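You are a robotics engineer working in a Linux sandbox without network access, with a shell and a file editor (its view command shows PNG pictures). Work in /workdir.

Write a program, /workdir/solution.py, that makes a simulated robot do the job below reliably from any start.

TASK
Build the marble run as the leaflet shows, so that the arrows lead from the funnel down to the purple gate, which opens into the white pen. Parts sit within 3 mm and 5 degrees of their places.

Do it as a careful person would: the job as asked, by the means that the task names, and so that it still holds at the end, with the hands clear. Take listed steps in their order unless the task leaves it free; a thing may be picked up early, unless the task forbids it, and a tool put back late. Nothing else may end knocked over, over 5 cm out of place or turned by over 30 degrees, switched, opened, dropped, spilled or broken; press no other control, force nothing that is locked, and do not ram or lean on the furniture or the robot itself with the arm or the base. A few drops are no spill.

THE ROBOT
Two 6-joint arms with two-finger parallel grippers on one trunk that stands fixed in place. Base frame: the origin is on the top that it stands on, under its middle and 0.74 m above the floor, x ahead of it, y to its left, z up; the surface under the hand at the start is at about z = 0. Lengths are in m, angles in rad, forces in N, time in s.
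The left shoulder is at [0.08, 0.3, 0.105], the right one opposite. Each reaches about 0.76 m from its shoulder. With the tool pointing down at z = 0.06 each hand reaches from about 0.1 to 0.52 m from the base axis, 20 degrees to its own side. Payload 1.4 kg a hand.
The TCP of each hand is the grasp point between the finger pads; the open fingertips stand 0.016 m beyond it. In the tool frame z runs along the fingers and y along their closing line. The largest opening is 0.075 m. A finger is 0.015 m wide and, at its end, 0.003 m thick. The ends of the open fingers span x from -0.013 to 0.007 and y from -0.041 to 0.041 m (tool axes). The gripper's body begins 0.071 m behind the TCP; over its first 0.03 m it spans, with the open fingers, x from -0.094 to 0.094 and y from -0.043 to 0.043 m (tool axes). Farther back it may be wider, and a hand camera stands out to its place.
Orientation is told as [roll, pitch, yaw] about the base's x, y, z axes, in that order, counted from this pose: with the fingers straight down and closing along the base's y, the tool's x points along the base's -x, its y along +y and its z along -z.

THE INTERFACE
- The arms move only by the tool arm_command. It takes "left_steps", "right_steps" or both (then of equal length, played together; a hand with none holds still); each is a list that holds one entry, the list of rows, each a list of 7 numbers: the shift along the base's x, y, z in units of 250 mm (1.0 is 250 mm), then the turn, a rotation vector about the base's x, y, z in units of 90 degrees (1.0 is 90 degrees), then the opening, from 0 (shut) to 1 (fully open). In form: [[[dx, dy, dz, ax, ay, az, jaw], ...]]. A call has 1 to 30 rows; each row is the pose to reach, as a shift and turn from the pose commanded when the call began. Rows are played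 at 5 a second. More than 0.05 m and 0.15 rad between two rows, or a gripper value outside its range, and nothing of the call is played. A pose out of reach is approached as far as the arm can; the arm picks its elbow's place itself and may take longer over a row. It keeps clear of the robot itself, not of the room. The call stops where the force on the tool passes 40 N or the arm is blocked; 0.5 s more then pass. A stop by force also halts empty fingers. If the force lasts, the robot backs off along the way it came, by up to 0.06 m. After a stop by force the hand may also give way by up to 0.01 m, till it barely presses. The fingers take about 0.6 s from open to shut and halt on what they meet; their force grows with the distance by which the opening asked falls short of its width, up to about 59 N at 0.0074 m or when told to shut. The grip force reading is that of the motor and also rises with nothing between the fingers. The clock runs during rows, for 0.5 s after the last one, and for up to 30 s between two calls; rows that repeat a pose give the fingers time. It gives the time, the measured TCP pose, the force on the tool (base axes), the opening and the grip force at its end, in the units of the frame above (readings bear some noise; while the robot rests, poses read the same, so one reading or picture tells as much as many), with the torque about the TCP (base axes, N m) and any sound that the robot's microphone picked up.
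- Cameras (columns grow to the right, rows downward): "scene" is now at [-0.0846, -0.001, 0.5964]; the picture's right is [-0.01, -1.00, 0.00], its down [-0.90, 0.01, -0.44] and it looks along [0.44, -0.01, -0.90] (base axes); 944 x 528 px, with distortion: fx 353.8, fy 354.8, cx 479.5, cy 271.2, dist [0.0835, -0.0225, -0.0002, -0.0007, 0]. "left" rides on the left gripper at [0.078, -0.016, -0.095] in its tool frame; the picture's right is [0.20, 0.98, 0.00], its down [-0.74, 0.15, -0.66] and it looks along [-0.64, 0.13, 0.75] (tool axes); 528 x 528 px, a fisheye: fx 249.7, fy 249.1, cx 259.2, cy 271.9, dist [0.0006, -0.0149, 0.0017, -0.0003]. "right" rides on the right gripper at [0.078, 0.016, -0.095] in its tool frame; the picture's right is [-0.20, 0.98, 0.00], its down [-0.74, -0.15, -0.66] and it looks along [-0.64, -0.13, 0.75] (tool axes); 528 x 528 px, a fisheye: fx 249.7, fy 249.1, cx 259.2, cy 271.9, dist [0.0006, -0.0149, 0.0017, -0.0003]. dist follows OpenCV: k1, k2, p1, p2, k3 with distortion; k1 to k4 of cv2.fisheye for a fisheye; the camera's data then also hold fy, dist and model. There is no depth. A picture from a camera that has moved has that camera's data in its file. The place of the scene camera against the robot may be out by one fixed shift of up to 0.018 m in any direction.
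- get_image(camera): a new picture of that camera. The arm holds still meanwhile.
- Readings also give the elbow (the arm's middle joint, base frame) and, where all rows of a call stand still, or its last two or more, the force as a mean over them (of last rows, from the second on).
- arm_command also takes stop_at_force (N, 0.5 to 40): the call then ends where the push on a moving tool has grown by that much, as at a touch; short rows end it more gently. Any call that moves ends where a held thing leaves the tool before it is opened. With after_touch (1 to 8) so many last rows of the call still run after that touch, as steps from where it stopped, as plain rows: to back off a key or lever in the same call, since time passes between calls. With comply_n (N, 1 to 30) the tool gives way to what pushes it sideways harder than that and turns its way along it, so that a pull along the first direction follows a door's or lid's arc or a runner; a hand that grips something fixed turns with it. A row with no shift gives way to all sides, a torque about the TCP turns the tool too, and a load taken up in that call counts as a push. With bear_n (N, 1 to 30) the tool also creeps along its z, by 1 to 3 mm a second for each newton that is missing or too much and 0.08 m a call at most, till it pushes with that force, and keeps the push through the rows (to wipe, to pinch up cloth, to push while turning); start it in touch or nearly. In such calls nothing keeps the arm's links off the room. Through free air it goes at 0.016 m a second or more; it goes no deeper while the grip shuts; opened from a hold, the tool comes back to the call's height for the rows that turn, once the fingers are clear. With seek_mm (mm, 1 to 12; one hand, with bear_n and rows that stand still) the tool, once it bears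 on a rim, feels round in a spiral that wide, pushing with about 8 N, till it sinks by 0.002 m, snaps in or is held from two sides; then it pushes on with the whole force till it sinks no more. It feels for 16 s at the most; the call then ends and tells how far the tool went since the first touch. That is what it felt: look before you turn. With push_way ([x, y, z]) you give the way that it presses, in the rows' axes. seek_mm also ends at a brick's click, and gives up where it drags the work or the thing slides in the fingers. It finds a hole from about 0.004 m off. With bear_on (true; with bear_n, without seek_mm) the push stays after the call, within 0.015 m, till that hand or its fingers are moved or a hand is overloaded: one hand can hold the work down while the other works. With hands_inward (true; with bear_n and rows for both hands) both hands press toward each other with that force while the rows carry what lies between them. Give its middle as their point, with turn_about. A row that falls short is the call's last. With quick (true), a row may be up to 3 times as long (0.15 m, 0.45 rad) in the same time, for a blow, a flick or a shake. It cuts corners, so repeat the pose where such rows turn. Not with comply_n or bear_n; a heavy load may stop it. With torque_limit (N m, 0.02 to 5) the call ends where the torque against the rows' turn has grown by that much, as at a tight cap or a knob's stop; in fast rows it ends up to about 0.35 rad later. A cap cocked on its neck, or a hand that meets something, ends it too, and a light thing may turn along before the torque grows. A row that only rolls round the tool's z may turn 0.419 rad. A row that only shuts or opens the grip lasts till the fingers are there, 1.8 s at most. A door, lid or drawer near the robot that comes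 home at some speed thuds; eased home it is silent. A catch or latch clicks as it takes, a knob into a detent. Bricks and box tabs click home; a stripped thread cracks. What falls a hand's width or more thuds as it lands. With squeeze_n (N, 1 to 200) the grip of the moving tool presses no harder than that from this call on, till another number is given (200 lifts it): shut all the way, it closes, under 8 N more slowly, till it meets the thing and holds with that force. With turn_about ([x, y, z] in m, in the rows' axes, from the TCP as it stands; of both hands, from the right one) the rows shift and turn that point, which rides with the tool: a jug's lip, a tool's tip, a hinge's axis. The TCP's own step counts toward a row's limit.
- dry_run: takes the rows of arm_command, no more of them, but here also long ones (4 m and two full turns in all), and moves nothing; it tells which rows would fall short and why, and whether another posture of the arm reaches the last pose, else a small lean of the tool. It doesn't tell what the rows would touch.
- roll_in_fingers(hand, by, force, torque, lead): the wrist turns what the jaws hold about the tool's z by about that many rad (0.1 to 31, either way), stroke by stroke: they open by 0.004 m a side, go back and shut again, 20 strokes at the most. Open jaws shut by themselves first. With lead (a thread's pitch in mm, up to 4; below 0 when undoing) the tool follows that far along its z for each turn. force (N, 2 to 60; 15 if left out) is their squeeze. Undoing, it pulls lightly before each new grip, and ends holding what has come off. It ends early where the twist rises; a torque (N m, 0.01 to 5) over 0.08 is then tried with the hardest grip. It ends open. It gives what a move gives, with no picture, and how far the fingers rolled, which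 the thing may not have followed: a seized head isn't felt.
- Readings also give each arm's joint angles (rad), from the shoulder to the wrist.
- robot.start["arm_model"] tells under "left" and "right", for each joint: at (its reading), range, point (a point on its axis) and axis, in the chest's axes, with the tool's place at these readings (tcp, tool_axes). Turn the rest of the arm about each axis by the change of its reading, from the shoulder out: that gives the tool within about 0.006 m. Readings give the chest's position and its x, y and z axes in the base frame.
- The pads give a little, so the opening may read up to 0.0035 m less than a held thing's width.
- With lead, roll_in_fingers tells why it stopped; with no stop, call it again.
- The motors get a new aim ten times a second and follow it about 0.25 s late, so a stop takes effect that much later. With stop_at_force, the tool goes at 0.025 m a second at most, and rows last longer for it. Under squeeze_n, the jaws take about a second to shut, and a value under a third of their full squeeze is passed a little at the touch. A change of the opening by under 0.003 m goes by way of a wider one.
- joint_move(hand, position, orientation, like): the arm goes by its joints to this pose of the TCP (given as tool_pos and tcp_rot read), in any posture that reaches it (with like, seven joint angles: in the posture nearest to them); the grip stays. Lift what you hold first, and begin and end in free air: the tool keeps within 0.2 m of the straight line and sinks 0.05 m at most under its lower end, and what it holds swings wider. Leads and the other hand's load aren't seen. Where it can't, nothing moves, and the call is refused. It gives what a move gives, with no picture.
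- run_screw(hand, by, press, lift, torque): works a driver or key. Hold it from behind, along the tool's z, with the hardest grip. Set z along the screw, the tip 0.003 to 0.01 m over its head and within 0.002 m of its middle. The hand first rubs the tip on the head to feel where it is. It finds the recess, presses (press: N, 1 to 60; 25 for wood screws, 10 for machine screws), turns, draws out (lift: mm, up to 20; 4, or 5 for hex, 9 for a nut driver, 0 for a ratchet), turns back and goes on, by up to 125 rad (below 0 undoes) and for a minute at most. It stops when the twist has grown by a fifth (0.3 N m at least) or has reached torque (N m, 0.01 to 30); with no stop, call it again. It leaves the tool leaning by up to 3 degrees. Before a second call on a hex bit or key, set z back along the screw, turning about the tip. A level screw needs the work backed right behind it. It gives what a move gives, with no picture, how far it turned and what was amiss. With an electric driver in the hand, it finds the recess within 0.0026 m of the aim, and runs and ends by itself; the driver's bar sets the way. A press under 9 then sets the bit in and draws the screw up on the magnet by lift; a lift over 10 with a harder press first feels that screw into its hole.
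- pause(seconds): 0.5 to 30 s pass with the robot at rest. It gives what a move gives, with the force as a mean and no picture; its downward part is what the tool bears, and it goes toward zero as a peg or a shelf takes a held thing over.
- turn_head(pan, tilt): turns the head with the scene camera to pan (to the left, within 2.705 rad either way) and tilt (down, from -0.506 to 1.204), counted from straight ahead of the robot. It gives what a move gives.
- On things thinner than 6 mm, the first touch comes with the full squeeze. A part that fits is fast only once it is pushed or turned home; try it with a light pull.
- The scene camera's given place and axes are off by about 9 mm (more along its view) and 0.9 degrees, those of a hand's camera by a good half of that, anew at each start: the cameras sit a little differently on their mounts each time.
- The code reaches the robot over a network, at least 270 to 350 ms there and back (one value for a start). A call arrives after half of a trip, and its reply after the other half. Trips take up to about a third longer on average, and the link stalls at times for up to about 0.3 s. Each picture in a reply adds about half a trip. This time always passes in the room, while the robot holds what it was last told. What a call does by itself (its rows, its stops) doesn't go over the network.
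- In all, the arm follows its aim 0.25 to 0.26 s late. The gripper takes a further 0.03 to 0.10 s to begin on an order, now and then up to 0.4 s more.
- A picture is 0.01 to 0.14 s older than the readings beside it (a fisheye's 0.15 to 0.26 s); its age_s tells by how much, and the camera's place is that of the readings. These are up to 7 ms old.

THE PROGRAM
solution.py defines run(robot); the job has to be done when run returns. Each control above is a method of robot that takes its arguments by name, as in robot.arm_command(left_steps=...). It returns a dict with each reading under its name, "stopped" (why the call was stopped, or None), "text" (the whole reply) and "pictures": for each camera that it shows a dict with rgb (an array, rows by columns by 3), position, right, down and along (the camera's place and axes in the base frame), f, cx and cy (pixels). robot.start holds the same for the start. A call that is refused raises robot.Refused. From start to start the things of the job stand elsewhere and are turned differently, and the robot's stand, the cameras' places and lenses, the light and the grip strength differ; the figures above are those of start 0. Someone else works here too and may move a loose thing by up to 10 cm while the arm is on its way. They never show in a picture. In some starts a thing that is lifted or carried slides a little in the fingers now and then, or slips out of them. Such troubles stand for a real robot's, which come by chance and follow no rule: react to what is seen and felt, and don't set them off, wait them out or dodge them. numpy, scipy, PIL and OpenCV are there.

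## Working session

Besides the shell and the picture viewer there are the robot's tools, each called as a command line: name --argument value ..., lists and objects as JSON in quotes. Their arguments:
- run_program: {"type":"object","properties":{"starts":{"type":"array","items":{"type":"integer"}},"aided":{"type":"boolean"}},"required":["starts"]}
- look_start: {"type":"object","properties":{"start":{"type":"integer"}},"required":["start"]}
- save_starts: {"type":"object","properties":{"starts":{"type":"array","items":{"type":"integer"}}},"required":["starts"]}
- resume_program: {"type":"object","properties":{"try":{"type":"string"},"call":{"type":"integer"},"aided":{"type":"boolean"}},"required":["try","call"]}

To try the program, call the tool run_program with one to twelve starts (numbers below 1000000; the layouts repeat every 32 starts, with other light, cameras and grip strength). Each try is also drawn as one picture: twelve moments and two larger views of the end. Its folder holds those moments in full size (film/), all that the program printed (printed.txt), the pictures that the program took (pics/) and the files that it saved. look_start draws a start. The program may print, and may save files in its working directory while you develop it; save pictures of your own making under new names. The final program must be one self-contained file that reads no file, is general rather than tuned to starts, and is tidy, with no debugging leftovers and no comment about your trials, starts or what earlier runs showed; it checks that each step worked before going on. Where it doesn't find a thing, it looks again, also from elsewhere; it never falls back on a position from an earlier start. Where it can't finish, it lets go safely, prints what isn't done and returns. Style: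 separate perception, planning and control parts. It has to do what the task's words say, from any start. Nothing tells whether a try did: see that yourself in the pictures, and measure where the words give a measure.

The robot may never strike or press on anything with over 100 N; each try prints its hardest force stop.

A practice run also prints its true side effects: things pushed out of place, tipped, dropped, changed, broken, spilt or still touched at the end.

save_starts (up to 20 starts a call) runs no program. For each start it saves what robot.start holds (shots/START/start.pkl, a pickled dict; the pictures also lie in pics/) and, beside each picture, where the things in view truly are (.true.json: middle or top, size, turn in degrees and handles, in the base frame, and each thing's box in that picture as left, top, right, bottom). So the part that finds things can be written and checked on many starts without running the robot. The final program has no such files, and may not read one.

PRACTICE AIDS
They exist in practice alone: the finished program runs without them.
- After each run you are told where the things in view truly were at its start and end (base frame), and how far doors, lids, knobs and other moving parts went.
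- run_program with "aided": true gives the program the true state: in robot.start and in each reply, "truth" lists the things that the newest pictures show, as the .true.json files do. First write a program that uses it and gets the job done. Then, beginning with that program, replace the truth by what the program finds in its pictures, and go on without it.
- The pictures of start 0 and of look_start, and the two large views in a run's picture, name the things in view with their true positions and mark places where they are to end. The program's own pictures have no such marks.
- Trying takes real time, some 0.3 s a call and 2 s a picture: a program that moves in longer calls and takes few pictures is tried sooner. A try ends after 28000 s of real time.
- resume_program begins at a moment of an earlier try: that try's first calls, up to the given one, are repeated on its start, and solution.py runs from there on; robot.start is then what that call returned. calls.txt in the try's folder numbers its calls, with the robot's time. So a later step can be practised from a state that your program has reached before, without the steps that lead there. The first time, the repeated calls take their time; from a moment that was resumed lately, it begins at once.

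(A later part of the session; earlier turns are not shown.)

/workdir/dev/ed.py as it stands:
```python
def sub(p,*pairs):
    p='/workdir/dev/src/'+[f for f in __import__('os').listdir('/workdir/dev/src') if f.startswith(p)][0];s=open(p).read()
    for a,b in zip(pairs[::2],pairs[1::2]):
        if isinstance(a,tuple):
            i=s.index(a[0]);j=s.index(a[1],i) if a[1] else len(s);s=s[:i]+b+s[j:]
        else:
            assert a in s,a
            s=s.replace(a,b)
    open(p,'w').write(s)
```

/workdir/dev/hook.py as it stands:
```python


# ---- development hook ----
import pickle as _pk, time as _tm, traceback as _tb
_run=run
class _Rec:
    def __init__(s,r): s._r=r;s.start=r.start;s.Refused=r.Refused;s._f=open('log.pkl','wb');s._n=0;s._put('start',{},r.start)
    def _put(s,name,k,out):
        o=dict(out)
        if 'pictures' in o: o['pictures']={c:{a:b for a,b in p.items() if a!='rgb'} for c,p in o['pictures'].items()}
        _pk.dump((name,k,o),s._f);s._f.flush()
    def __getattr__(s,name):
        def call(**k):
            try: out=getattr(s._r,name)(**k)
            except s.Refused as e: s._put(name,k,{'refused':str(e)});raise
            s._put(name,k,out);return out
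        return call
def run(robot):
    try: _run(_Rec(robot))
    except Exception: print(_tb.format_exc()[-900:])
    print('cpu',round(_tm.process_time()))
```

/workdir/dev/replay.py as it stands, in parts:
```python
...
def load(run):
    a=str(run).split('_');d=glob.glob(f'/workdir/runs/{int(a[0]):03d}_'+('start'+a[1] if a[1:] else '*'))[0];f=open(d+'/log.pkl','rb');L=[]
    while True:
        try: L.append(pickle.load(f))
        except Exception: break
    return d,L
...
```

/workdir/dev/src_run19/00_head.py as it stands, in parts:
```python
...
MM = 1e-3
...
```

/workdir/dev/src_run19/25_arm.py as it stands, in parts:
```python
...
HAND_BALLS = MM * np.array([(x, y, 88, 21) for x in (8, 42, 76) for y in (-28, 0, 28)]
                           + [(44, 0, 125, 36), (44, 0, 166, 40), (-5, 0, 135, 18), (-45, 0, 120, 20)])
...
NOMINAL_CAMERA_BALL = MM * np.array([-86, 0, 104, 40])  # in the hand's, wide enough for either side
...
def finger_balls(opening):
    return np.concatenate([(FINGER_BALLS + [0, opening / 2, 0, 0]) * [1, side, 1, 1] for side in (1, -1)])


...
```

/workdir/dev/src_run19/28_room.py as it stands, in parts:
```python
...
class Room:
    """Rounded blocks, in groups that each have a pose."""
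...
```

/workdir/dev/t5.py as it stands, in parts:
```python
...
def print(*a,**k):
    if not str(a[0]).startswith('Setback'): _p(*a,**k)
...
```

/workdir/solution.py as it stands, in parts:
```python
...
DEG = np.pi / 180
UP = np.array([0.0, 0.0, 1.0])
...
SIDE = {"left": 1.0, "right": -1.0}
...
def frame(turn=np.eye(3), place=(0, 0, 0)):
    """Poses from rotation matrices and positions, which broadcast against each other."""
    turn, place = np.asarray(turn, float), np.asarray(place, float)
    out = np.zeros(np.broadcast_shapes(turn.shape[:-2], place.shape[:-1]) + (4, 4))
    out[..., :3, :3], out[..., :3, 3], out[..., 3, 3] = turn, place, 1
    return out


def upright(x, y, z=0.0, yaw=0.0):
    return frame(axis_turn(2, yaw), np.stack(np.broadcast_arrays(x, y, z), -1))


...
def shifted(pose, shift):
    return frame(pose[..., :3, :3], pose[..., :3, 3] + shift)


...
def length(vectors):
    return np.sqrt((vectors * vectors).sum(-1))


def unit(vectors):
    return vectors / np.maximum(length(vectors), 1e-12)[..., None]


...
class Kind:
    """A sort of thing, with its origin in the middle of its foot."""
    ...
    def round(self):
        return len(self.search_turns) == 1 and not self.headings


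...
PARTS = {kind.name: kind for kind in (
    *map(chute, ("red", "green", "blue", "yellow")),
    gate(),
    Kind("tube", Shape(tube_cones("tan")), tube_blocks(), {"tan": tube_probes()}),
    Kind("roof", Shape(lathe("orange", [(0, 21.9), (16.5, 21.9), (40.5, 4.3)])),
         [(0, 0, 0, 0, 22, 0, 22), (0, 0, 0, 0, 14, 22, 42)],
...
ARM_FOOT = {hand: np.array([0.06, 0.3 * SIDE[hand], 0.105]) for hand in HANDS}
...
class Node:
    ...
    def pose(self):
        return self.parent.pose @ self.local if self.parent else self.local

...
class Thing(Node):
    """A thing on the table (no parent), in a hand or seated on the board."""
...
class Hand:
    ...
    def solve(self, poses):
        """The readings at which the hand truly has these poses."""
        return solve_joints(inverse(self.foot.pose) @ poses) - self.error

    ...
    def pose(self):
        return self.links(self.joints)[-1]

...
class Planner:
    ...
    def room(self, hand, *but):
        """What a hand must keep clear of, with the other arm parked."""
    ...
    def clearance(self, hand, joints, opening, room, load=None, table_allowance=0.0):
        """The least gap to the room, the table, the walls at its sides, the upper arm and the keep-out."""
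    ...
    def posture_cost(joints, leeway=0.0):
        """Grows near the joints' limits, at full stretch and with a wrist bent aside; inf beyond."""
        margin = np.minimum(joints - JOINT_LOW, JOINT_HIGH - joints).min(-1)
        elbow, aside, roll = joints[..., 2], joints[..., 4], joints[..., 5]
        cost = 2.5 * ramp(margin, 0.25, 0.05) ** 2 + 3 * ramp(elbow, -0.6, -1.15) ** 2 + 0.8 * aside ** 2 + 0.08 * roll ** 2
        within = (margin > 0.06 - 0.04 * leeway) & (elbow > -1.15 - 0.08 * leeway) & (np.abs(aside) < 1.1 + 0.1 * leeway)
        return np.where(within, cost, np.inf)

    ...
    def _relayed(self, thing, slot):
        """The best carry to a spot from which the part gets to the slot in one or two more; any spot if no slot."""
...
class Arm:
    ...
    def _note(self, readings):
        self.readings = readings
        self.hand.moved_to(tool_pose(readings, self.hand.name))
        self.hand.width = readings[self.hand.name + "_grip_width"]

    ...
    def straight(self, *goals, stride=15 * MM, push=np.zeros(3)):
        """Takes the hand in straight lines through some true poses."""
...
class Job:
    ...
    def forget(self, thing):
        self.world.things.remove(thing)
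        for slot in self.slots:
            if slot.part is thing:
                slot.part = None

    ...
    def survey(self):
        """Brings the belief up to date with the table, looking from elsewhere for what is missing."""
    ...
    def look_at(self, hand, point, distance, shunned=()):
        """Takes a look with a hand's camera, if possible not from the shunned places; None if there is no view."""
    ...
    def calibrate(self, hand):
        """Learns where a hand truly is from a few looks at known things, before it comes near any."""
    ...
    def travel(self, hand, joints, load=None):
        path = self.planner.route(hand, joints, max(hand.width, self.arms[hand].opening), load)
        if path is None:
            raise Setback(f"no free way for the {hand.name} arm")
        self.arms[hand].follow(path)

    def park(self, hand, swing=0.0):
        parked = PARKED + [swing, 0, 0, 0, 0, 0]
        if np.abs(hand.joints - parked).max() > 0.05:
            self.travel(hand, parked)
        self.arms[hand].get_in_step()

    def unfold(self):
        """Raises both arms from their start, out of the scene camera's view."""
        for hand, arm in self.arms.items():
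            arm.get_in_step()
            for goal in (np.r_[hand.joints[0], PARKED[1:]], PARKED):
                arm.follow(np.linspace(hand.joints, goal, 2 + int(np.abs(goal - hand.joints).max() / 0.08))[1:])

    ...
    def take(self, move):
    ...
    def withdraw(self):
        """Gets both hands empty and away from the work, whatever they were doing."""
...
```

```bash
cd /workdir/dev; cat t_plan.py all_plan.sh; python3 - <<'E'
from ed import sub
sub('25',("FINGER_BALLS = ","HAND_BALLS = "),'''FINGER_BALLS = MM * np.array([(-4, 2, -13, 3), (4, 2, -13, 3), (-3, 3, -2, 4), (12, 3, -2, 4), (-2, 4, 14, 5), (26, 4, 14, 5),
                              (0, 8, 32, 8), (41, 7, 33, 8), (3, 12, 55, 13), (30, 12, 55, 13), (58, 12, 53, 13), (84, 13, 59, 13)])
''',
("ARM_BALLS = ","UPPER_ARM"),'''ARM_BALLS = ((3, (0.062, 0, -0.074), 0.043), (3, (0.015, 0, -0.01), 0.045), (2, (0.17, 0, 0.055), 0.04),
             (2, (0.09, 0, 0.045), 0.055), (2, (0, 0, 0), 0.06), (1, (0, 0, 0.18), 0.05))  # joint, place in its axes, radius
''')
sub('20',"[(24, 0, 5, 8.5, 0, 12, 17)]","[(24, 0, 5, 8.5, 0, 12, 34)]")
sub('50',"part, poses, balls = Room([(kind.blocks, np.eye(4))]), grasps.poses[:, 0], np.r_[HAND_BALLS, [NOMINAL_CAMERA_BALL]]",
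"""part, poses, balls = Room([(kind.blocks, np.eye(4))]), grasps.poses[:, 0], np.r_[HAND_BALLS, [NOMINAL_CAMERA_BALL]]
        balls = np.r_[balls, [ball for ball in finger_balls(width) if ball[0] > 50 * MM]]""")
E
bash all_plan.sh 2>&1 | tail -50
```

```text
from lib import *
RIGHT={0:-.62,1:-.4,2:-.68,3:-.84,4:-.4,5:-.68,6:-.78,7:-.72,8:-.7,9:-.5,10:-.54,11:-.97,12:-.79,13:-.62,14:-.68,15:-.55,16:-.91,17:-.82,18:-.56,19:-.8,20:-.39,21:-.58,22:-.8,23:-.78,24:-.72,25:-.9,26:-.9,27:-.75,28:-.61,29:-.81,30:-.67,31:-.62}
for s in map(int,[a for a in sys.argv[1:] if a[0]!='-']):
    st=pickle.load(open(f'/workdir/shots/{s}/start.pkl','rb'));w=World(st);w.table_y=(RIGHT[s],RIGHT[s]+1.33);t0=time.time()
    w.things=[Thing(w.belief,NAMES[t['name']],truth_pose(t),w.cameras['left']) for t in truth(s) if t['name'] in NAMES]
    if not w.all_of(LEAFLET): w.things.append(Thing(w.belief,LEAFLET,upright(.525,RIGHT[s]+.67,0,-np.pi/2),w.cameras['left']))
    if s==24: w.things.append(Thing(w.belief,PARTS['tube'],upright(.138,-.374),w.cameras['left']))
    p=Planner(w);log=[];rows=0
    for h in w.hands.values(): h.joints=PARKED.copy()
    for k,step in enumerate(DESIGN):
        slots=[Slot(PARTS[n],k,pegs) for n,pegs in step]
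        if '-w' in sys.argv and k and m is None: break
        while slots:
            m=p.next_move(slots)
            if m is None and '-w' in sys.argv:
                for sl in slots:
                    for t in [t for t in w.all_of(sl.kind) if t.parent is None]:
                        rooms={h:p.room(h,t) for h in w.hands.values()};empty={h:p.room(h,*w.things) for h in w.hands.values()};G=w.board.pose@sl.on_board
                        print(s,sl,'at',t.pose[:2,3],round(yaw_of(t.pose)/DEG),'goal',G[:3,3],round(yaw_of(G)/DEG),'table',w.table_y)
                        for g in p.grasps[t.kind]: print('   take',p._station(g,t.pose,False,rooms)[0].min(1),'alone',p._station(g,t.pose,False,empty)[0].min(1),'slot',p._station(g,G,True,rooms)[0].min(1),'alone',p._station(g,G,True,empty)[0].min(1))
                        g=p.grasps[t.kind][0];c=p._station(g,G,True,rooms)[0];c2=p._station(g,G,True,empty)[0]
                        for k2 in range(2): print('   rows',k2,[(round(np.arctan2(P[2,0],P[2,2])/DEG),round(yaw_of(P)/DEG),round(carry(P,np.array([[0,0,-PAD]]))[0,0]/MM),x.round(1)) for P,x in zip(g.poses[:,0],c[k2]) if np.isfinite(x)])
                print('  board',w.board.pose[:2,3],round(yaw_of(w.board.pose)/DEG),'leaflet',w.all_of(LEAFLET)[0].pose[:2,3],[(t.kind.name[:3],t.pose[:2,3].round(2).tolist()) for t in w.things if t.parent is None and t.kind in p.grasps])
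                break
            if m is None:
                log.append('FAIL:'+str(slots[0]));sl=slots.pop(0);c=[t for t in w.all_of(sl.kind) if t.parent is None]
                if c: c[0].attach(w.board,sl.on_board,np.zeros(6))
                continue
            h,t=m.hand,m.thing;hold=t.pose@m.grasp;tilt=np.arctan2(m.grasp[2,0],m.grasp[2,2])/DEG
            _,way=p.best_hold(h,t,hold[None],m.width,False);leave=m.goal@m.grasp;_,way2=p.best_hold(h,t,leave[None],m.width,m.slot is not None)
            r=p.route(h,h.solve(way.entry(hold)),way.opening(m.width));bad='!a' if r is None else '';rows+=len(r) if r is not None else 0
            h.joints=h.solve(shifted(hold,way.lift(False)));t.attach(h,inverse(m.grasp),np.zeros(6))
            r=p.route(h,h.solve(shifted(leave,way2.lift(m.slot is not None))),m.width,t);bad+='!b' if r is None else '';rows+=len(r) if r is not None else 0
            h.joints=h.solve(way2.entry(leave));bad+='' if way is way2 is WAYS[0] else 'w%d%d'%(WAYS.index(way),WAYS.index(way2));bad+='T' if abs(m.grasp[2,3]-PAD*m.grasp[2,2]-t.kind.grip_height)>.001 else ''
            if m.slot: t.attach(w.board,m.slot.on_board,np.zeros(6));slots.remove(m.slot)
            else: t.attach(None,m.goal,np.zeros(6))
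            if p.route(h,PARKED,way2.opening(m.width)) is None: bad+='!c'
            log.append(f"{t.kind.name[:2]}{h.name[0].upper()}{tilt:.0f}{'' if m.slot else '>'}{'' if m.cost<4 else '(%.0f)'%m.cost}{bad}")
            if len(log)>40: slots=[]
    print(s,' '.join(log),rows,round(time.time()-t0),flush=True)
(python3 t_plan.py $(seq 0 2 31) > /tmp/p1.txt &  python3 t_plan.py $(seq 1 2 31) > /tmp/p2.txt; wait); cat /tmp/p1.txt /tmp/p2.txt | sort -n
0 tuR20 tuL20 gaL10(5) tuL20 blR-10w01 tuL20 grL40w10 tuR40 yeR10> yeR40 tuL40 reL30 roL40 fuR50 roR0> roL40 533 25
1 tuL10 tuL10 gaL10 tuL10 blL10 tuL20 grL30>(8) grL0w01 tuL30 yeL20w10 tuR10> tuL30 reL0>(7)T reL30 roL40 roL40 fuL10> fuL40 603 39
2 tuR10 tuL10 gaR0 tuR20 blR10 tuL20 grL20w01 tuL-20w01 yeR10> yeL40 reL30w01 tuL-40(11)w01 fuR40 roL40 roR40 539 24
3 tuR0 tuR10 gaR10 tuR10 blR-10 tuR20 grL10> grR30 tuL30 yeR30 tuR40 reR20>(5) reL45 fuR40 roR40 roL10>(4) roR40 609 27
4 gaL0 tuL10 tuL10 tuL10 blL10 tuL30 grL10(6)w11 tuL30 yeL0>(5) yeL30 tuR20> tuL30 reL10>(7)T reL30 fuL40 roL40 roL40 599 39
5 tuR0 tuR0 gaR0 tuL20 blR10 tuL20 grL30(4)w01 tuL30 yeL40 tuR30 reL40 roR40 roL40 fuR50 462 11
6 gaR10 tuR10 tuR20 tuR20 blR20 tuR20 grL40>(7)T grR30 yeR30 tuR30 tuL40 reL40 fuR40 roR40 roR40 492 17
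7 gaR10 tuR10 tuL20 tuL20 blR20 tuR20 grL40 tuR30 yeR30 reL40 tuL40 fuR40 roR40 roL40w10 464 10
8 tuL10 tuR10 gaR0(4) tuL20 blR30 tuL20 grR30 yeR30 tuL40 reL10>(4) reL40 tuR30>(13)w20T tuL30 fuR40 roL40 roL40 557 45
9 tuL0 tuL0 gaR10> gaL10 tuR20 blR10> blL20 tuL20 grL30 tuL40 yeL10> yeR40 tuL30 reL30 roL40 roL40 fuR20>(5) fuL50 577 34
10 tuL10 tuL10 gaR30 tuL10 blL30 tuL20 grL-10w01 tuR40 yeL20(5)w11 reL30 tuL-20>(5) tuL30 roL40 fuR50 roR40 522 21
11 tuR10 tuR10 FAIL:gate on C in storey 1 tuR20 blR10 tuR30 grL30>(7) grR10w01 tuR20 yeR0>(7)T yeR30 tuR50(5) reL10> reR30 fuR40 roR40 roR40 539 33
12 tuR0 tuR10 gaR0 tuL20 blR10 tuR20 grL10> grR30 tuL30 yeR30w01 tuR40 reL10> reR30 fuR40 roL40 roR40 505 19
13 tuL10 tuR20 gaR30 tuL20 blL40 tuL20 FAIL:green chute on A-B in storey 3 tuR40 yeR0> yeR40 tuL30 reL30 roL40 roR40 fuR50 437 19
14 tuR0 tuL20 gaR-10>(8) gaR10 tuR20 blR10 tuL20 grL40 tuL30 yeR20> yeL30 tuR30 reL40w01 fuR40 roR40 roL40 544 24
15 gaL10 tuL0 tuL10 tuL20 blR40 grL30 tuL10 tuR40 yeL30w10 tuL0> tuL30 reL10>(7) reR45(4)w01 roL40 fuR50 roR10> roL40 565 44
16 tuR0 tuR10 gaR0 tuR20 blR10 tuR30 grL10> grR20 tuL40 yeR50>(9)T yeL45 tuL40 reL10>(6) reR40w01 fuR40 roR40 roL40w01 584 29
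17 gaR0 tuR10 tuR10 tuR20 blR10 tuR20 grL-10>(7) grL40 tuR30 yeR10>(7)T yeR30 tuR40 reR40 fuR40 roR40 roL40w01 508 19
18 gaR20 tuL10 tuL10 tuL20 blL40 tuL20 grL40>(9)T grL40 tuL30 yeR45 tuL30 reL30 roL40 fuL50 roR40 522 22
19 tuR10 tuR20 FAIL:gate on C in storey 1 tuR20 blR20 tuR30 grL10>(4) grR40 yeR20 tuR-30(4) tuL40(4)w01 reL10>(6) reR40w01 fuR40 roR40 roR40 486 32
20 gaL0 tuL10 tuL10 tuL20 blR30> blL10 tuL20 grL10>(4) grR40 tuL30w01 yeR10>(6) yeL30w01 tuL40 reL0>(9)T reL40w01 roR40w01 roL40(5)w10 FAIL:funnel on B in storey 6 597 46
21 tuL10 tuL10 gaR10(5)w20 tuR20 blR20 tuL20 grL0w01 tuR20 yeR10> yeL30 tuL40 reL20w01 fuR40 roL40 roR40 504 16
22 gaR0 tuR0 tuL20 tuR20 blR0> blR10 tuR20 grL20> grR20 tuR30 yeR10> yeL30 tuR40 reL40 roL40 roR40 fuR50 564 23
23 tuR0 tuR10 gaR0>(4) gaR10 tuR20 blR10 tuR30 grL30> grR20 tuR20 FAIL:yellow chute on C-A in storey 4 tuL10> tuR30 reL10> reR40 fuR40 roR40 roR40 510 52
24 tuL10 tuL10 gaR20 tuL20 blR-10> blL20 tuR20 grL30> grR20 yeR40(5)w01 tuL-30(6)w10 reL30w01 tuR-40(10)w11 fuR40 roR40 roL40 538 67
25 gaR0 tuR0 tuR10 tuR20 blR10 tuR20 grL40 tuR30 yeR20 tuR30 FAIL:red chute on B-C in storey 5 fuR40 roR40 roL40w01 457 16
26 gaR0 tuR10 tuR10 tuR20 blR10 tuR30 grL20>(7) grR30w01 yeR20 tuL10> tuR30 reL10> reR40 tuR50(7)w10 fuR40 roR40 roL0> roR40 553 66
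27 tuR0 tuR10 gaR-20>(7)w10 gaR10 tuR20 blR10>(6)T blR10 tuL30 grR40 tuR30 yeR40>(7)w10 yeL40 reR20w01 tuR40(4)w10 roR40 fuR50 roL0> roR40 558 42
28 tuL10 tuL20 gaL30 tuL20 blL45 tuL20 grL10> grR40 tuL30 yeR10> yeL30 tuR10> tuL30 reL0> reL30 fuR50 roR40 roL0>(4) roL40 613 52
29 gaR10 tuR0 tuR10 tuR20 blR10 tuR20 grR40 tuL30 yeR10> yeL30 reL40 tuL40 roR40 fuR50 roL30>(4) roR40 515 29
30 gaR10 tuR10 tuL10 tuL20 blR10 tuL20 grL30 tuR40 yeR20 reL40 tuL30(5)w10 roL40 fuR40 roR40 463 10
31 gaR10 tuL10 tuR20 tuL20 blR-10w01 tuR20 grL30w01 tuL40 yeR10>(7)w10 yeR40 reL0> reL30 tuL-10>(4) tuL30 fuR40 roL40 roL40 565 40
```

```bash
cd /workdir/dev; (python3 t_plan.py -w 11 13 25 > /tmp/p1.txt &  python3 t_plan.py -w 19 23 > /tmp/p2.txt; wait); cat /tmp/p1.txt /tmp/p2.txt | sed 's/np.float64//g' | cut -c1-420
```

```text
11 gate on C in storey 1 at [ 0.15 -0.33] -165 goal [ 0.27 -0.29  0.02] -78 table (-0.97, 0.3600000000000001)
   take [inf inf] alone [inf inf] slot [0.71 0.32] alone [0.65 0.24]
   take [inf inf] alone [inf inf] slot [1.81 1.58] alone [1.81 1.58]
   rows 0 [(50, -20, 0, (2.6)), (60, -20, 0, (5.3)), (50, 0, 0, (0.7)), (60, 0, 0, (5.0)), (50, 20, 0, (2.0)), (60, 20, 0, (5.1))]
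   rows 1 [(-30, -20, 0, (2.4)), (-20, -20, 0, (1.7)), (-10, -20, 0, (1.7)), (0, -20, 0, (1.9)), (10, -20, 0, (2.2)), (20, -20, 0, (3.1)), (-40, 0, 0, (4.6)), (-30, 0, 0, (2.2)), (-20, 0, 0, (1.2)), (-10, 0, 0, (0.8)), (0, 0, 0, (0.6)), (10, 0, 0, (0.7)), (20, 0, 0, (0.8)), (30, 0, 0, (1.3)), (40, 0, 0, (3.5)), (-30, 20, 0, (6.0)), (-20, 20, 0, (3.6)), (-10, 20, 0, (1.8)), (0, 20, 0, (1.8)), (10, 20, 0, (1.9)), (20, 
  board [ 0.33 -0.29] -78 leaflet [ 0.53 -0.3 ] [('gat', [0.15, -0.33]), ('blu', [0.33, -0.54]), ('gre', [0.51, 0.09]), ('yel', [0.05, -0.65]), ('red', [0.34, 0.1]), ('tub', [0.42, 0.24]), ('tub', [0.18, 0.21]), ('tub', [0.05, -0.46]), ('tub', [0.46, -0.52]), ('fun', [0.46, -0.66]), ('roo', [0.11, 0.07]), ('roo', [0.44, -0.79])]
11 tuR10 tuR10 47 9
13 green chute on A-B in storey 3 at [0.53 0.29] -166 goal [0.44 0.05 0.1 ] -83 table (-0.62, 0.7100000000000001)
   take [inf inf] alone [0.02  inf] slot [0.35 0.88] alone [0.35 0.88]
   take [1.51  inf] alone [1.51  inf] slot [1.63 1.77] alone [1.63 1.77]
   rows 0 [(20, 0, 0, (2.8)), (20, 0, -18, (2.6)), (20, 0, 18, (4.3)), (30, 0, 0, (0.4)), (30, 0, -18, (0.7)), (40, 0, 0, (0.5)), (40, 0, -18, (0.8)), (50, 0, 0, (0.9)), (45, 0, 0, (0.7))]
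   rows 1 [(40, 180, 0, (2.2)), (40, 180, 18, (2.0)), (50, 180, 0, (0.9)), (45, 180, 0, (0.9))]
  board [0.38 0.03] -83 leaflet [0.53 0.05] [('gre', [0.53, 0.29]), ('yel', [0.41, -0.24]), ('red', [0.24, 0.27]), ('tub', [0.23, 0.42]), ('tub', [0.56, -0.47]), ('fun', [0.28, -0.4]), ('roo', [0.42, 0.39]), ('roo', [0.55, -0.38])]
13 tuL10 tuR20 gaR30 tuL20 blL40 tuL20 185 10
25 red chute on B-C in storey 5 at [0.42 0.07] 63 goal [ 0.28 -0.21  0.17] 149 table (-0.9, 0.43000000000000005)
   take [0.58 2.16] alone [0.58 0.09] slot [3.97  inf] alone [3.97  inf]
   take [1.62 1.51] alone [1.62 1.51] slot [1.81 1.69] alone [1.81 1.69]
   rows 0 [(50, 180, 0, (4.0))]
   rows 1 []
  board [ 0.28 -0.19] -91 leaflet [ 0.52 -0.25] [('red', [0.42, 0.07]), ('fun', [0.34, -0.61]), ('roo', [0.54, 0.22]), ('roo', [0.4, -0.75])]
25 gaR0 tuR0 tuR10 tuR20 blR10 tuR20 grL40 tuR30 yeR20 tuR30 335 13
19 gate on C in storey 1 at [ 0.58 -0.39] -39 goal [ 0.33 -0.13  0.02] -93 table (-0.8, 0.53)
   take [inf inf] alone [ inf 0.49] slot [0.68 0.22] alone [0.53 0.09]
   take [inf inf] alone [ inf 1.55] slot [1.55 1.51] alone [1.55 1.51]
   rows 0 [(20, -20, 0, (5.6)), (30, -20, 0, (2.0)), (40, -20, 0, (2.0)), (50, -20, 0, (2.6)), (20, 0, 0, (1.6)), (30, 0, 0, (0.7)), (40, 0, 0, (0.8)), (50, 0, 0, (1.0)), (60, 0, 0, (5.3)), (20, 20, 0, (2.2)), (30, 20, 0, (1.6)), (40, 20, 0, (1.6)), (50, 20, 0, (2.0)), (60, 20, 0, (5.1)), (-40, 160, 0, (8.0)), (-30, 160, 0, (7.4))]
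   rows 1 [(-40, 0, 0, (3.2)), (-30, 0, 0, (1.5)), (-20, 0, 0, (1.8)), (-10, 0, 0, (2.9)), (-30, 20, 0, (5.6)), (-20, 20, 0, (2.6)), (-10, 20, 0, (1.8)), (0, 20, 0, (1.9)), (10, 20, 0, (2.3)), (20, 20, 0, (3.7)), (-10, 140, 0, (6.1)), (0, 140, 0, (3.4)), (10, 140, 0, (3.5)), (-10, 160, 0, (3.7)), (0, 160, 0, (1.5)), (10, 160, 0, (1.1)), (20, 160, 0, (0.8)), (30, 160, 0, (0.6)), (40, 160, 0, (0.6)), (50, 160, 0, (0.9)
  board [ 0.39 -0.14] -93 leaflet [ 0.53 -0.13] [('gat', [0.58, -0.39]), ('blu', [0.36, -0.39]), ('gre', [0.46, 0.24]), ('yel', [0.45, -0.38]), ('red', [0.24, 0.23]), ('tub', [0.42, 0.04]), ('tub', [0.35, 0.41]), ('tub', [0.46, -0.64]), ('tub', [0.14, -0.39]), ('fun', [0.33, -0.56]), ('roo', [0.25, 0.11]), ('roo', [0.51, -0.56])]
19 tuR10 tuR20 51 10
23 yellow chute on C-A in storey 4 at [ 0.46 -0.41] 93 goal [ 0.42 -0.17  0.13] -61 table (-0.78, 0.55)
   take [ inf 0.15] alone [ inf 0.15] slot [0.93  inf] alone [0.93  inf]
   take [ inf 1.57] alone [ inf 1.57] slot [1.79 1.94] alone [1.79 1.94]
   rows 0 [(50, 0, 0, (0.9))]
   rows 1 []
  board [ 0.38 -0.17] 179 leaflet [ 0.53 -0.13] [('yel', [0.46, -0.41]), ('red', [0.32, 0.15]), ('tub', [0.33, 0.29]), ('fun', [0.32, -0.58]), ('roo', [0.4, -0.0]), ('roo', [0.27, -0.4])]
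23 tuR0 tuR10 gaR0>(4) gaR10 tuR20 blR10 tuR30 grL30> grR20 tuR20 312 23
```

```bash
cd /workdir/dev; cat > exp_drop.py <<'E'

def run(robot):
    import pickle
    robot=_Rec(robot)
    job=Job(robot);job.unfold();w=job.world
    job.survey();rng=np.random.default_rng(1)
    for h in job.arms: job.calibrate(h);job.park(h)
    things=[t for t in w.things if t.kind in PARTS.values()];spots=[]
    for n,t in enumerate(things):
        try:
            t.heading_known=True
            m=job.planner._relayed(t,None)
            if not np.isfinite(m.cost) or m.cost>8: continue
            h,arm=m.hand,job.arms[m.hand];job.take(m)
            z=rng.uniform(.1,.22);P=h.pose;to=m.goal[:3,3]*[1,1,0];home=t.pose[:3,3]*[1,1,0]
            tilted=SPIN and True
            for _ in range(200):
                R=Rotation.from_rotvec(unit(rng.normal(size=3)*[1,1,0])*rng.uniform(.9,1.7)*tilted).as_matrix()
                A=frame(R@P[:3,:3],P[:3,3]*[1,1,0]+[0,0,z]);q=h.solve(A)
                if np.isfinite(job.planner.posture_cost(q,1)) and job.planner.clearance(h,q,.075,job.planner.room(h,t),t)>.02: break
                z=max(z-.003,.1)
            job.travel(h,q,t)
            v=np.array([SIDE[h.name]*-.0,0,0]);d=np.cross(UP,unit((P[:3,3]-ARM_FOOT[h.name])*[1,1,0]))*.035*(0 if SPIN else 1)
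            arm.straight(shifted(h.pose,-2.5*d))
            rows=[[*(d*(k+1)/.25).tolist(),0,0,0,0 if k<2 else 1] for k in range(5)]
            o=robot.arm_command(**{h.name+'_steps':[rows]});arm._note(o);arm.opening=.075;arm.aimed=shifted(arm.aimed,5*d)
            o=robot.pause(seconds=2);arm._note(o)
            job.forget(t);job.park(h)
            robot.turn_head(pan=0,tilt=1.0);o=robot.get_image(camera='scene')
            for x in o['truth']:
                if x['name'].split()[-1]==t.kind.name.split()[-1] and (len(t.kind.name.split())==1 or x['name']==t.kind.name) and length(np.array(x['centre'])-home)<.2:
                    print(t.kind.name,'h',round(z,2),'lean',round(float(np.arccos(R[2,2])/DEG)),'->',x['tilt'],(np.array(x['centre'])-home).round(3).tolist())
            w.things.append(Thing(w.belief,Kind('x',t.kind.shape,[(0,0,0,0,70,0,45)],{}),upright(*home[:2],-0.0),w.cameras['scene'])) if 0 else 0
        except Setback as e:
            print('setback',e);job.withdraw()
    for h in job.arms:
        for x in robot.get_image(camera='scene')['truth']:
            if x['tilt']>10 and (x['centre'][1]>0)==(h.name=='left') and 'leaflet' not in x['name']:
                job.look_at(h,np.array(x['centre']),0.09)
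        job.park(h)
SPIN=True
E
sed -n '1,/return call/p' hook.py > /tmp/rec.py; (cat src/*.py /tmp/rec.py exp_drop.py; echo SPIN=False) > ../solution.py
```

```text
(no output)
```

run_program --starts '[5,7]' --aided true

```text
start 5: the program crashed; ended at 266 s after 125 calls; force stops 0; side effects: none; picture: runs/023_start5/film.png
truly, at the start (base frame, m): marble run board middle [0.213, -0.057, 0.016], turned -180.0 degrees; purple gate middle [0.434, -0.206, 0.025], turned 86.0 degrees; blue chute middle [0.326, -0.263, 0.025], turned 84.0 degrees; green chute middle [0.422, 0.132, 0.025], turned 89.0 degrees; yellow chute middle [0.422, -0.071, 0.025], turned -107.0 degrees; red chute middle [0.429, 0.281, 0.025], turned 167.0 degrees; tower tube middle [0.27, 0.218, 0.025], turned 17.0 degrees; tower tube middle [0.095, 0.163, 0.025], turned 107.0 degrees; tower tube middle [0.343, 0.18, 0.025], turned 69.0 degrees; tower tube middle [0.262, 0.307, 0.025], turned 128.0 degrees; tower tube middle [0.22, -0.265, 0.025], turned 52.0 degrees; tower tube middle [0.219, -0.384, 0.025], turned -11.0 degrees; marble funnel middle [0.415, -0.48, 0.021], turned -118.0 degrees; tower roof middle [0.345, 0.492, 0.021], turned 137.0 degrees; tower roof middle [0.442, -0.332, 0.021], turned 97.0 degrees; marble middle [0.629, -0.38, 0.012], turned -90.0 degrees
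truly, at the end (base frame, m): marble run board middle [0.213, -0.057, 0.016], turned -180.0 degrees; purple gate middle [0.438, -0.202, 0.025], turned 89.0 degrees; blue chute middle [0.273, -0.291, 0.022], turned 98.0 degrees; green chute middle [0.422, 0.12, 0.025], turned 54.0 degrees; yellow chute middle [0.276, -0.512, 0.025], turned 150.0 degrees; red chute middle [0.426, 0.264, 0.025], turned 166.0 degrees; tower tube middle [0.27, 0.218, 0.025], turned 17.0 degrees; tower tube middle [0.096, 0.177, 0.025], turned 110.0 degrees; tower tube middle [0.343, 0.18, 0.025], turned 69.0 degrees; tower tube middle [0.262, 0.307, 0.025], turned 128.0 degrees; tower tube middle [0.22, -0.265, 0.025], turned 52.0 degrees; tower tube middle [0.219, -0.384, 0.025], turned -11.0 degrees; marble funnel middle [0.415, -0.48, 0.021], turned -118.0 degrees; tower roof middle [0.345, 0.492, 0.021], turned 137.0 degrees; tower roof middle [0.442, -0.332, 0.021], turned 97.0 degrees
red chute h 0.16 lean 0 -> 0 [-0.005, -0.017, 0.025]
green chute h 0.13 lean 0 -> 0 [-0.005, -0.014, 0.025]
blue chute h 0.17 lean 0 -> 90 [-0.059, -0.027, 0.022]
setback the right hand cannot go straight to its aim
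setback the fingers did not close on the gate
setback the fingers did not get around the tube
Traceback (most recent call last):
  File "solution.py", line 2078, in run
    h,arm=m.hand,job.arms[m.hand];job.take(m)
                                  ~~~~~~~~^^^
  File "solution.py", line 1854, in take
    raise Setback(f"the fingers did not get around the {thing.kind.name}")
<run_path>.Setback: the fingers did not get around the tube

During handling of the above exception, another exception occurred:

Traceback (most recent call last):
  File "solution.py", line 2099, in run
    print('setback',e);job.withdraw()
                       ~~~~~~~~~~~~^^
  File "solution.py", line 2003, in withdraw
    self.park(hand)
    ~~~~~~~~~^^^^^^
  File "solution.py", line 1818, in park
    self.travel(hand, parked)
    ~~~~~~~~~~~^^^^^^^^^^^^^^
  File "solution.py", line 1813, in travel
    self.arms[hand].follow(path)
    ~~~~~~~~~~~~~~~~~~~~~~^^^^^^
  File "solution.py", line 1649, in follow
    self._play(self.hand.read_pose(np.array(aims + aims[-1:])))
    ~~~~~~~~~~^^^^^^^^^^^^^^^^^^^^^^^^^^^^^^^^^^^^^^^^^^^^^^^^^
  File "solution.py", line 1636, in _play
    raise Setback(f"the {self.hand.name} arm stopped short: {self.readings['stopped'] or 'out of reach'}")
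<run_path>.Setback: the left arm stopped short: out of reach

start 7: the program crashed; ended at 217 s after 103 calls; force stops 1, the hardest at 40 N; side effects: mr gate is still touched; picture: runs/023_start7/film.png
truly, at the start (base frame, m): marble run board middle [0.382, -0.044, 0.016], turned -82.0 degrees; purple gate middle [0.208, -0.395, 0.025], turned 46.0 degrees; blue chute middle [0.396, -0.297, 0.025], turned -86.0 degrees; green chute middle [0.451, 0.256, 0.025], turned 12.0 degrees; yellow chute middle [0.18, -0.151, 0.025], turned 108.0 degrees; red chute middle [0.409, 0.467, 0.025], turned 176.0 degrees; tower tube middle [0.218, 0.048, 0.025], turned -34.0 degrees; tower tube middle [0.404, 0.376, 0.025], turned 42.0 degrees; tower tube middle [0.24, 0.302, 0.025], turned -162.0 degrees; tower tube middle [0.263, 0.445, 0.025], turned -79.0 degrees; tower tube middle [0.301, -0.449, 0.025], turned 98.0 degrees; tower tube middle [0.313, -0.299, 0.025], turned -138.0 degrees; marble funnel middle [0.458, -0.578, 0.021], turned 178.0 degrees; tower roof middle [0.171, 0.189, 0.021], turned -109.0 degrees; tower roof middle [0.536, -0.475, 0.021], turned 89.0 degrees; marble middle [0.629, -0.38, 0.012], turned -90.0 degrees
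truly, at the end (base frame, m): marble run board middle [0.382, -0.044, 0.016], turned -82.0 degrees; purple gate middle [0.12, -0.095, 0.073], turned 113.0 degrees; blue chute middle [0.387, -0.299, 0.025], turned -46.0 degrees; green chute middle [0.452, 0.245, 0.025], turned 20.0 degrees; yellow chute middle [0.17, -0.144, 0.025], turned 107.0 degrees; red chute middle [0.413, 0.47, 0.025], turned 170.0 degrees; tower tube middle [0.218, 0.048, 0.025], turned -34.0 degrees; tower tube middle [0.404, 0.376, 0.025], turned 42.0 degrees; tower tube middle [0.24, 0.302, 0.025], turned -162.0 degrees; tower tube middle [0.263, 0.445, 0.025], turned -79.0 degrees; tower tube middle [0.301, -0.449, 0.025], turned 98.0 degrees; marble funnel middle [0.458, -0.578, 0.021], turned 178.0 degrees; tower roof middle [0.171, 0.189, 0.021], turned -109.0 degrees; tower roof middle [0.536, -0.475, 0.021], turned 89.0 degrees
red chute h 0.16 lean 0 -> 0 [0.011, 0.002, 0.025]
green chute h 0.1 lean 0 -> 0 [0.009, -0.012, 0.025]
blue chute h 0.14 lean 0 -> 0 [0.001, -0.006, 0.025]
yellow chute h 0.13 lean 0 -> 0 [-0.002, 0.002, 0.025]
setback the right hand cannot go straight to its aim
Traceback (most recent call last):
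  File "solution.py", line 2088, in run
    arm.straight(shifted(h.pose,-2.5*d))
    ~~~~~~~~~~~~^^^^^^^^^^^^^^^^^^^^^^^^
  File "solution.py", line 1659, in straight
    raise Setback(f"the {hand.name} hand cannot go straight to its aim")
<run_path>.Setback: the right hand cannot go straight to its aim

During handling of the above exception, another exception occurred:

Traceback (most recent call last):
  File "solution.py", line 2099, in run
    print('setback',e);job.withdraw()
                       ~~~~~~~~~~~~^^
  File "solution.py", line 2001, in withdraw
    self.put_down(self.planner.unloading(hand, thing))
    ~~~~~~~~~~~~~^^^^^^^^^^^^^^^^^^^^^^^^^^^^^^^^^^^^^
  File "solution.py", line 1904, in put_down
    arm.reach(shifted(hold, 5 * MM * UP), 2 * MM)
    ~~~~~~~~~^^^^^^^^^^^^^^^^^^^^^^^^^^^^^^^^^^^^
  File "solution.py", line 1666, in reach
    self.straight(goal)
    ~~~~~~~~~~~~~^^^^^^
  File "solution.py", line 1660, in straight
    self.follow(path + hand.slack - np.clip(hand.slack - (path - hand.joints), -BACKLASH, BACKLASH), push)
    ~~~~~~~~~~~^^^^^^^^^^^^^^^^^^^^^^^^^^^^^^^^^^^^^^^^^^^^^^^^^^^^^^^^^^^^^^^^^^^^^^^^^^^^^^^^^^^^^^^^^^^
  File "solution.py", line 1649, in follow
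    self._play(self.hand.read_pose(np.array(aims + aims[-1:])))
    ~~~~~~~~~~^^^^^^^^^^^^^^^^^^^^^^^^^^^^^^^^^^^^^^^^^^^^^^^^^
  File "solution.py", line 1636, in _play
    raise Setback(f"the {self.hand.name} arm stopped short: {self.readings['stopped'] or 'out of reach'}")
<run_path>.Setback: the right arm stopped short: stopped in row 5 (right hand): the force on the tool passed its limit at 40 N (the readings are from after the stop); the commanded pose is now the measured one
```

```bash
cd /workdir/dev; python3 - <<'E'
from replay import *
d,L=load('23_7')
for i,(n,k,o) in enumerate(L):
    if i>len(L)-16 and n!='get_image': print(i,n,len(k.get('right_steps',[[]])[0]),o['right_tool_pos'],o['right_tcp_rot'],o['right_force'],o['right_grip_width'],o['stopped'],[l[:150] for l in o['text'].split('\n') if 'reach' in l or 'meet' in l])
print([(i,o['stopped']) for i,(n,k,o) in enumerate(L) if o.get('stopped')])
d,L=load('23_5')
print([(i,o['stopped']) for i,(n,k,o) in enumerate(L) if o.get('stopped')])
E
```

```text
89 turn_head 0 [0.3111, -0.3019, 0.592] [3.142, -1.395, 3.136] [-0.1, 0.7, -0.2] 0.075 None []
91 arm_command 15 [0.189, -0.4191, 0.1067] [-0.139, -0.224, 0.267] [1.7, 0.0, 1.9] 0.075 None []
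93 arm_command 2 [0.1879, -0.4203, 0.1034] [-0.127, -0.217, 0.257] [-0.2, 1.1, 1.9] 0.075 None []
94 arm_command 6 [0.1994, -0.4151, 0.043] [-0.115, -0.224, 0.256] [-1.8, 0.3, -0.5] 0.075 None []
95 arm_command 2 [0.1991, -0.4164, 0.0428] [-0.117, -0.22, 0.254] [-1.5, 0.2, -0.3] 0.075 None []
96 arm_command 2 [0.1991, -0.417, 0.0446] [-0.122, -0.227, 0.255] [2.2, -1.3, 0.4] 0.075 None []
97 arm_command 1 [0.2, -0.4178, 0.0449] [-0.126, -0.232, 0.257] [1.9, 0.4, 0.2] 0.0423 None []
98 arm_command 5 [0.1989, -0.415, 0.0974] [-0.124, -0.23, 0.257] [0.2, 0.0, -1.4] 0.0423 None []
100 arm_command 5 [0.2, -0.4131, 0.2054] [-0.117, -0.223, 0.253] [-0.7, 0.8, -2.8] 0.0423 None []
101 arm_command 15 [0.1058, -0.0578, 0.0962] [-0.01, -0.285, 1.416] [0.8, 0.0, 1.2] 0.0423 None []
103 arm_command 5 [0.1042, -0.0656, 0.0915] [-0.018, -0.293, 1.412] [-0.5, -1.0, 6.0] 0.0426 stopped in row 5 (right hand): the force on the tool passed its limit at 40 N (the readings are from after the stop); the commanded pose is now the measured one []
[(103, 'stopped in row 5 (right hand): the force on the tool passed its limit at 40 N (the readings are from after the stop); the commanded pose is now the measured one')]
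[]
```

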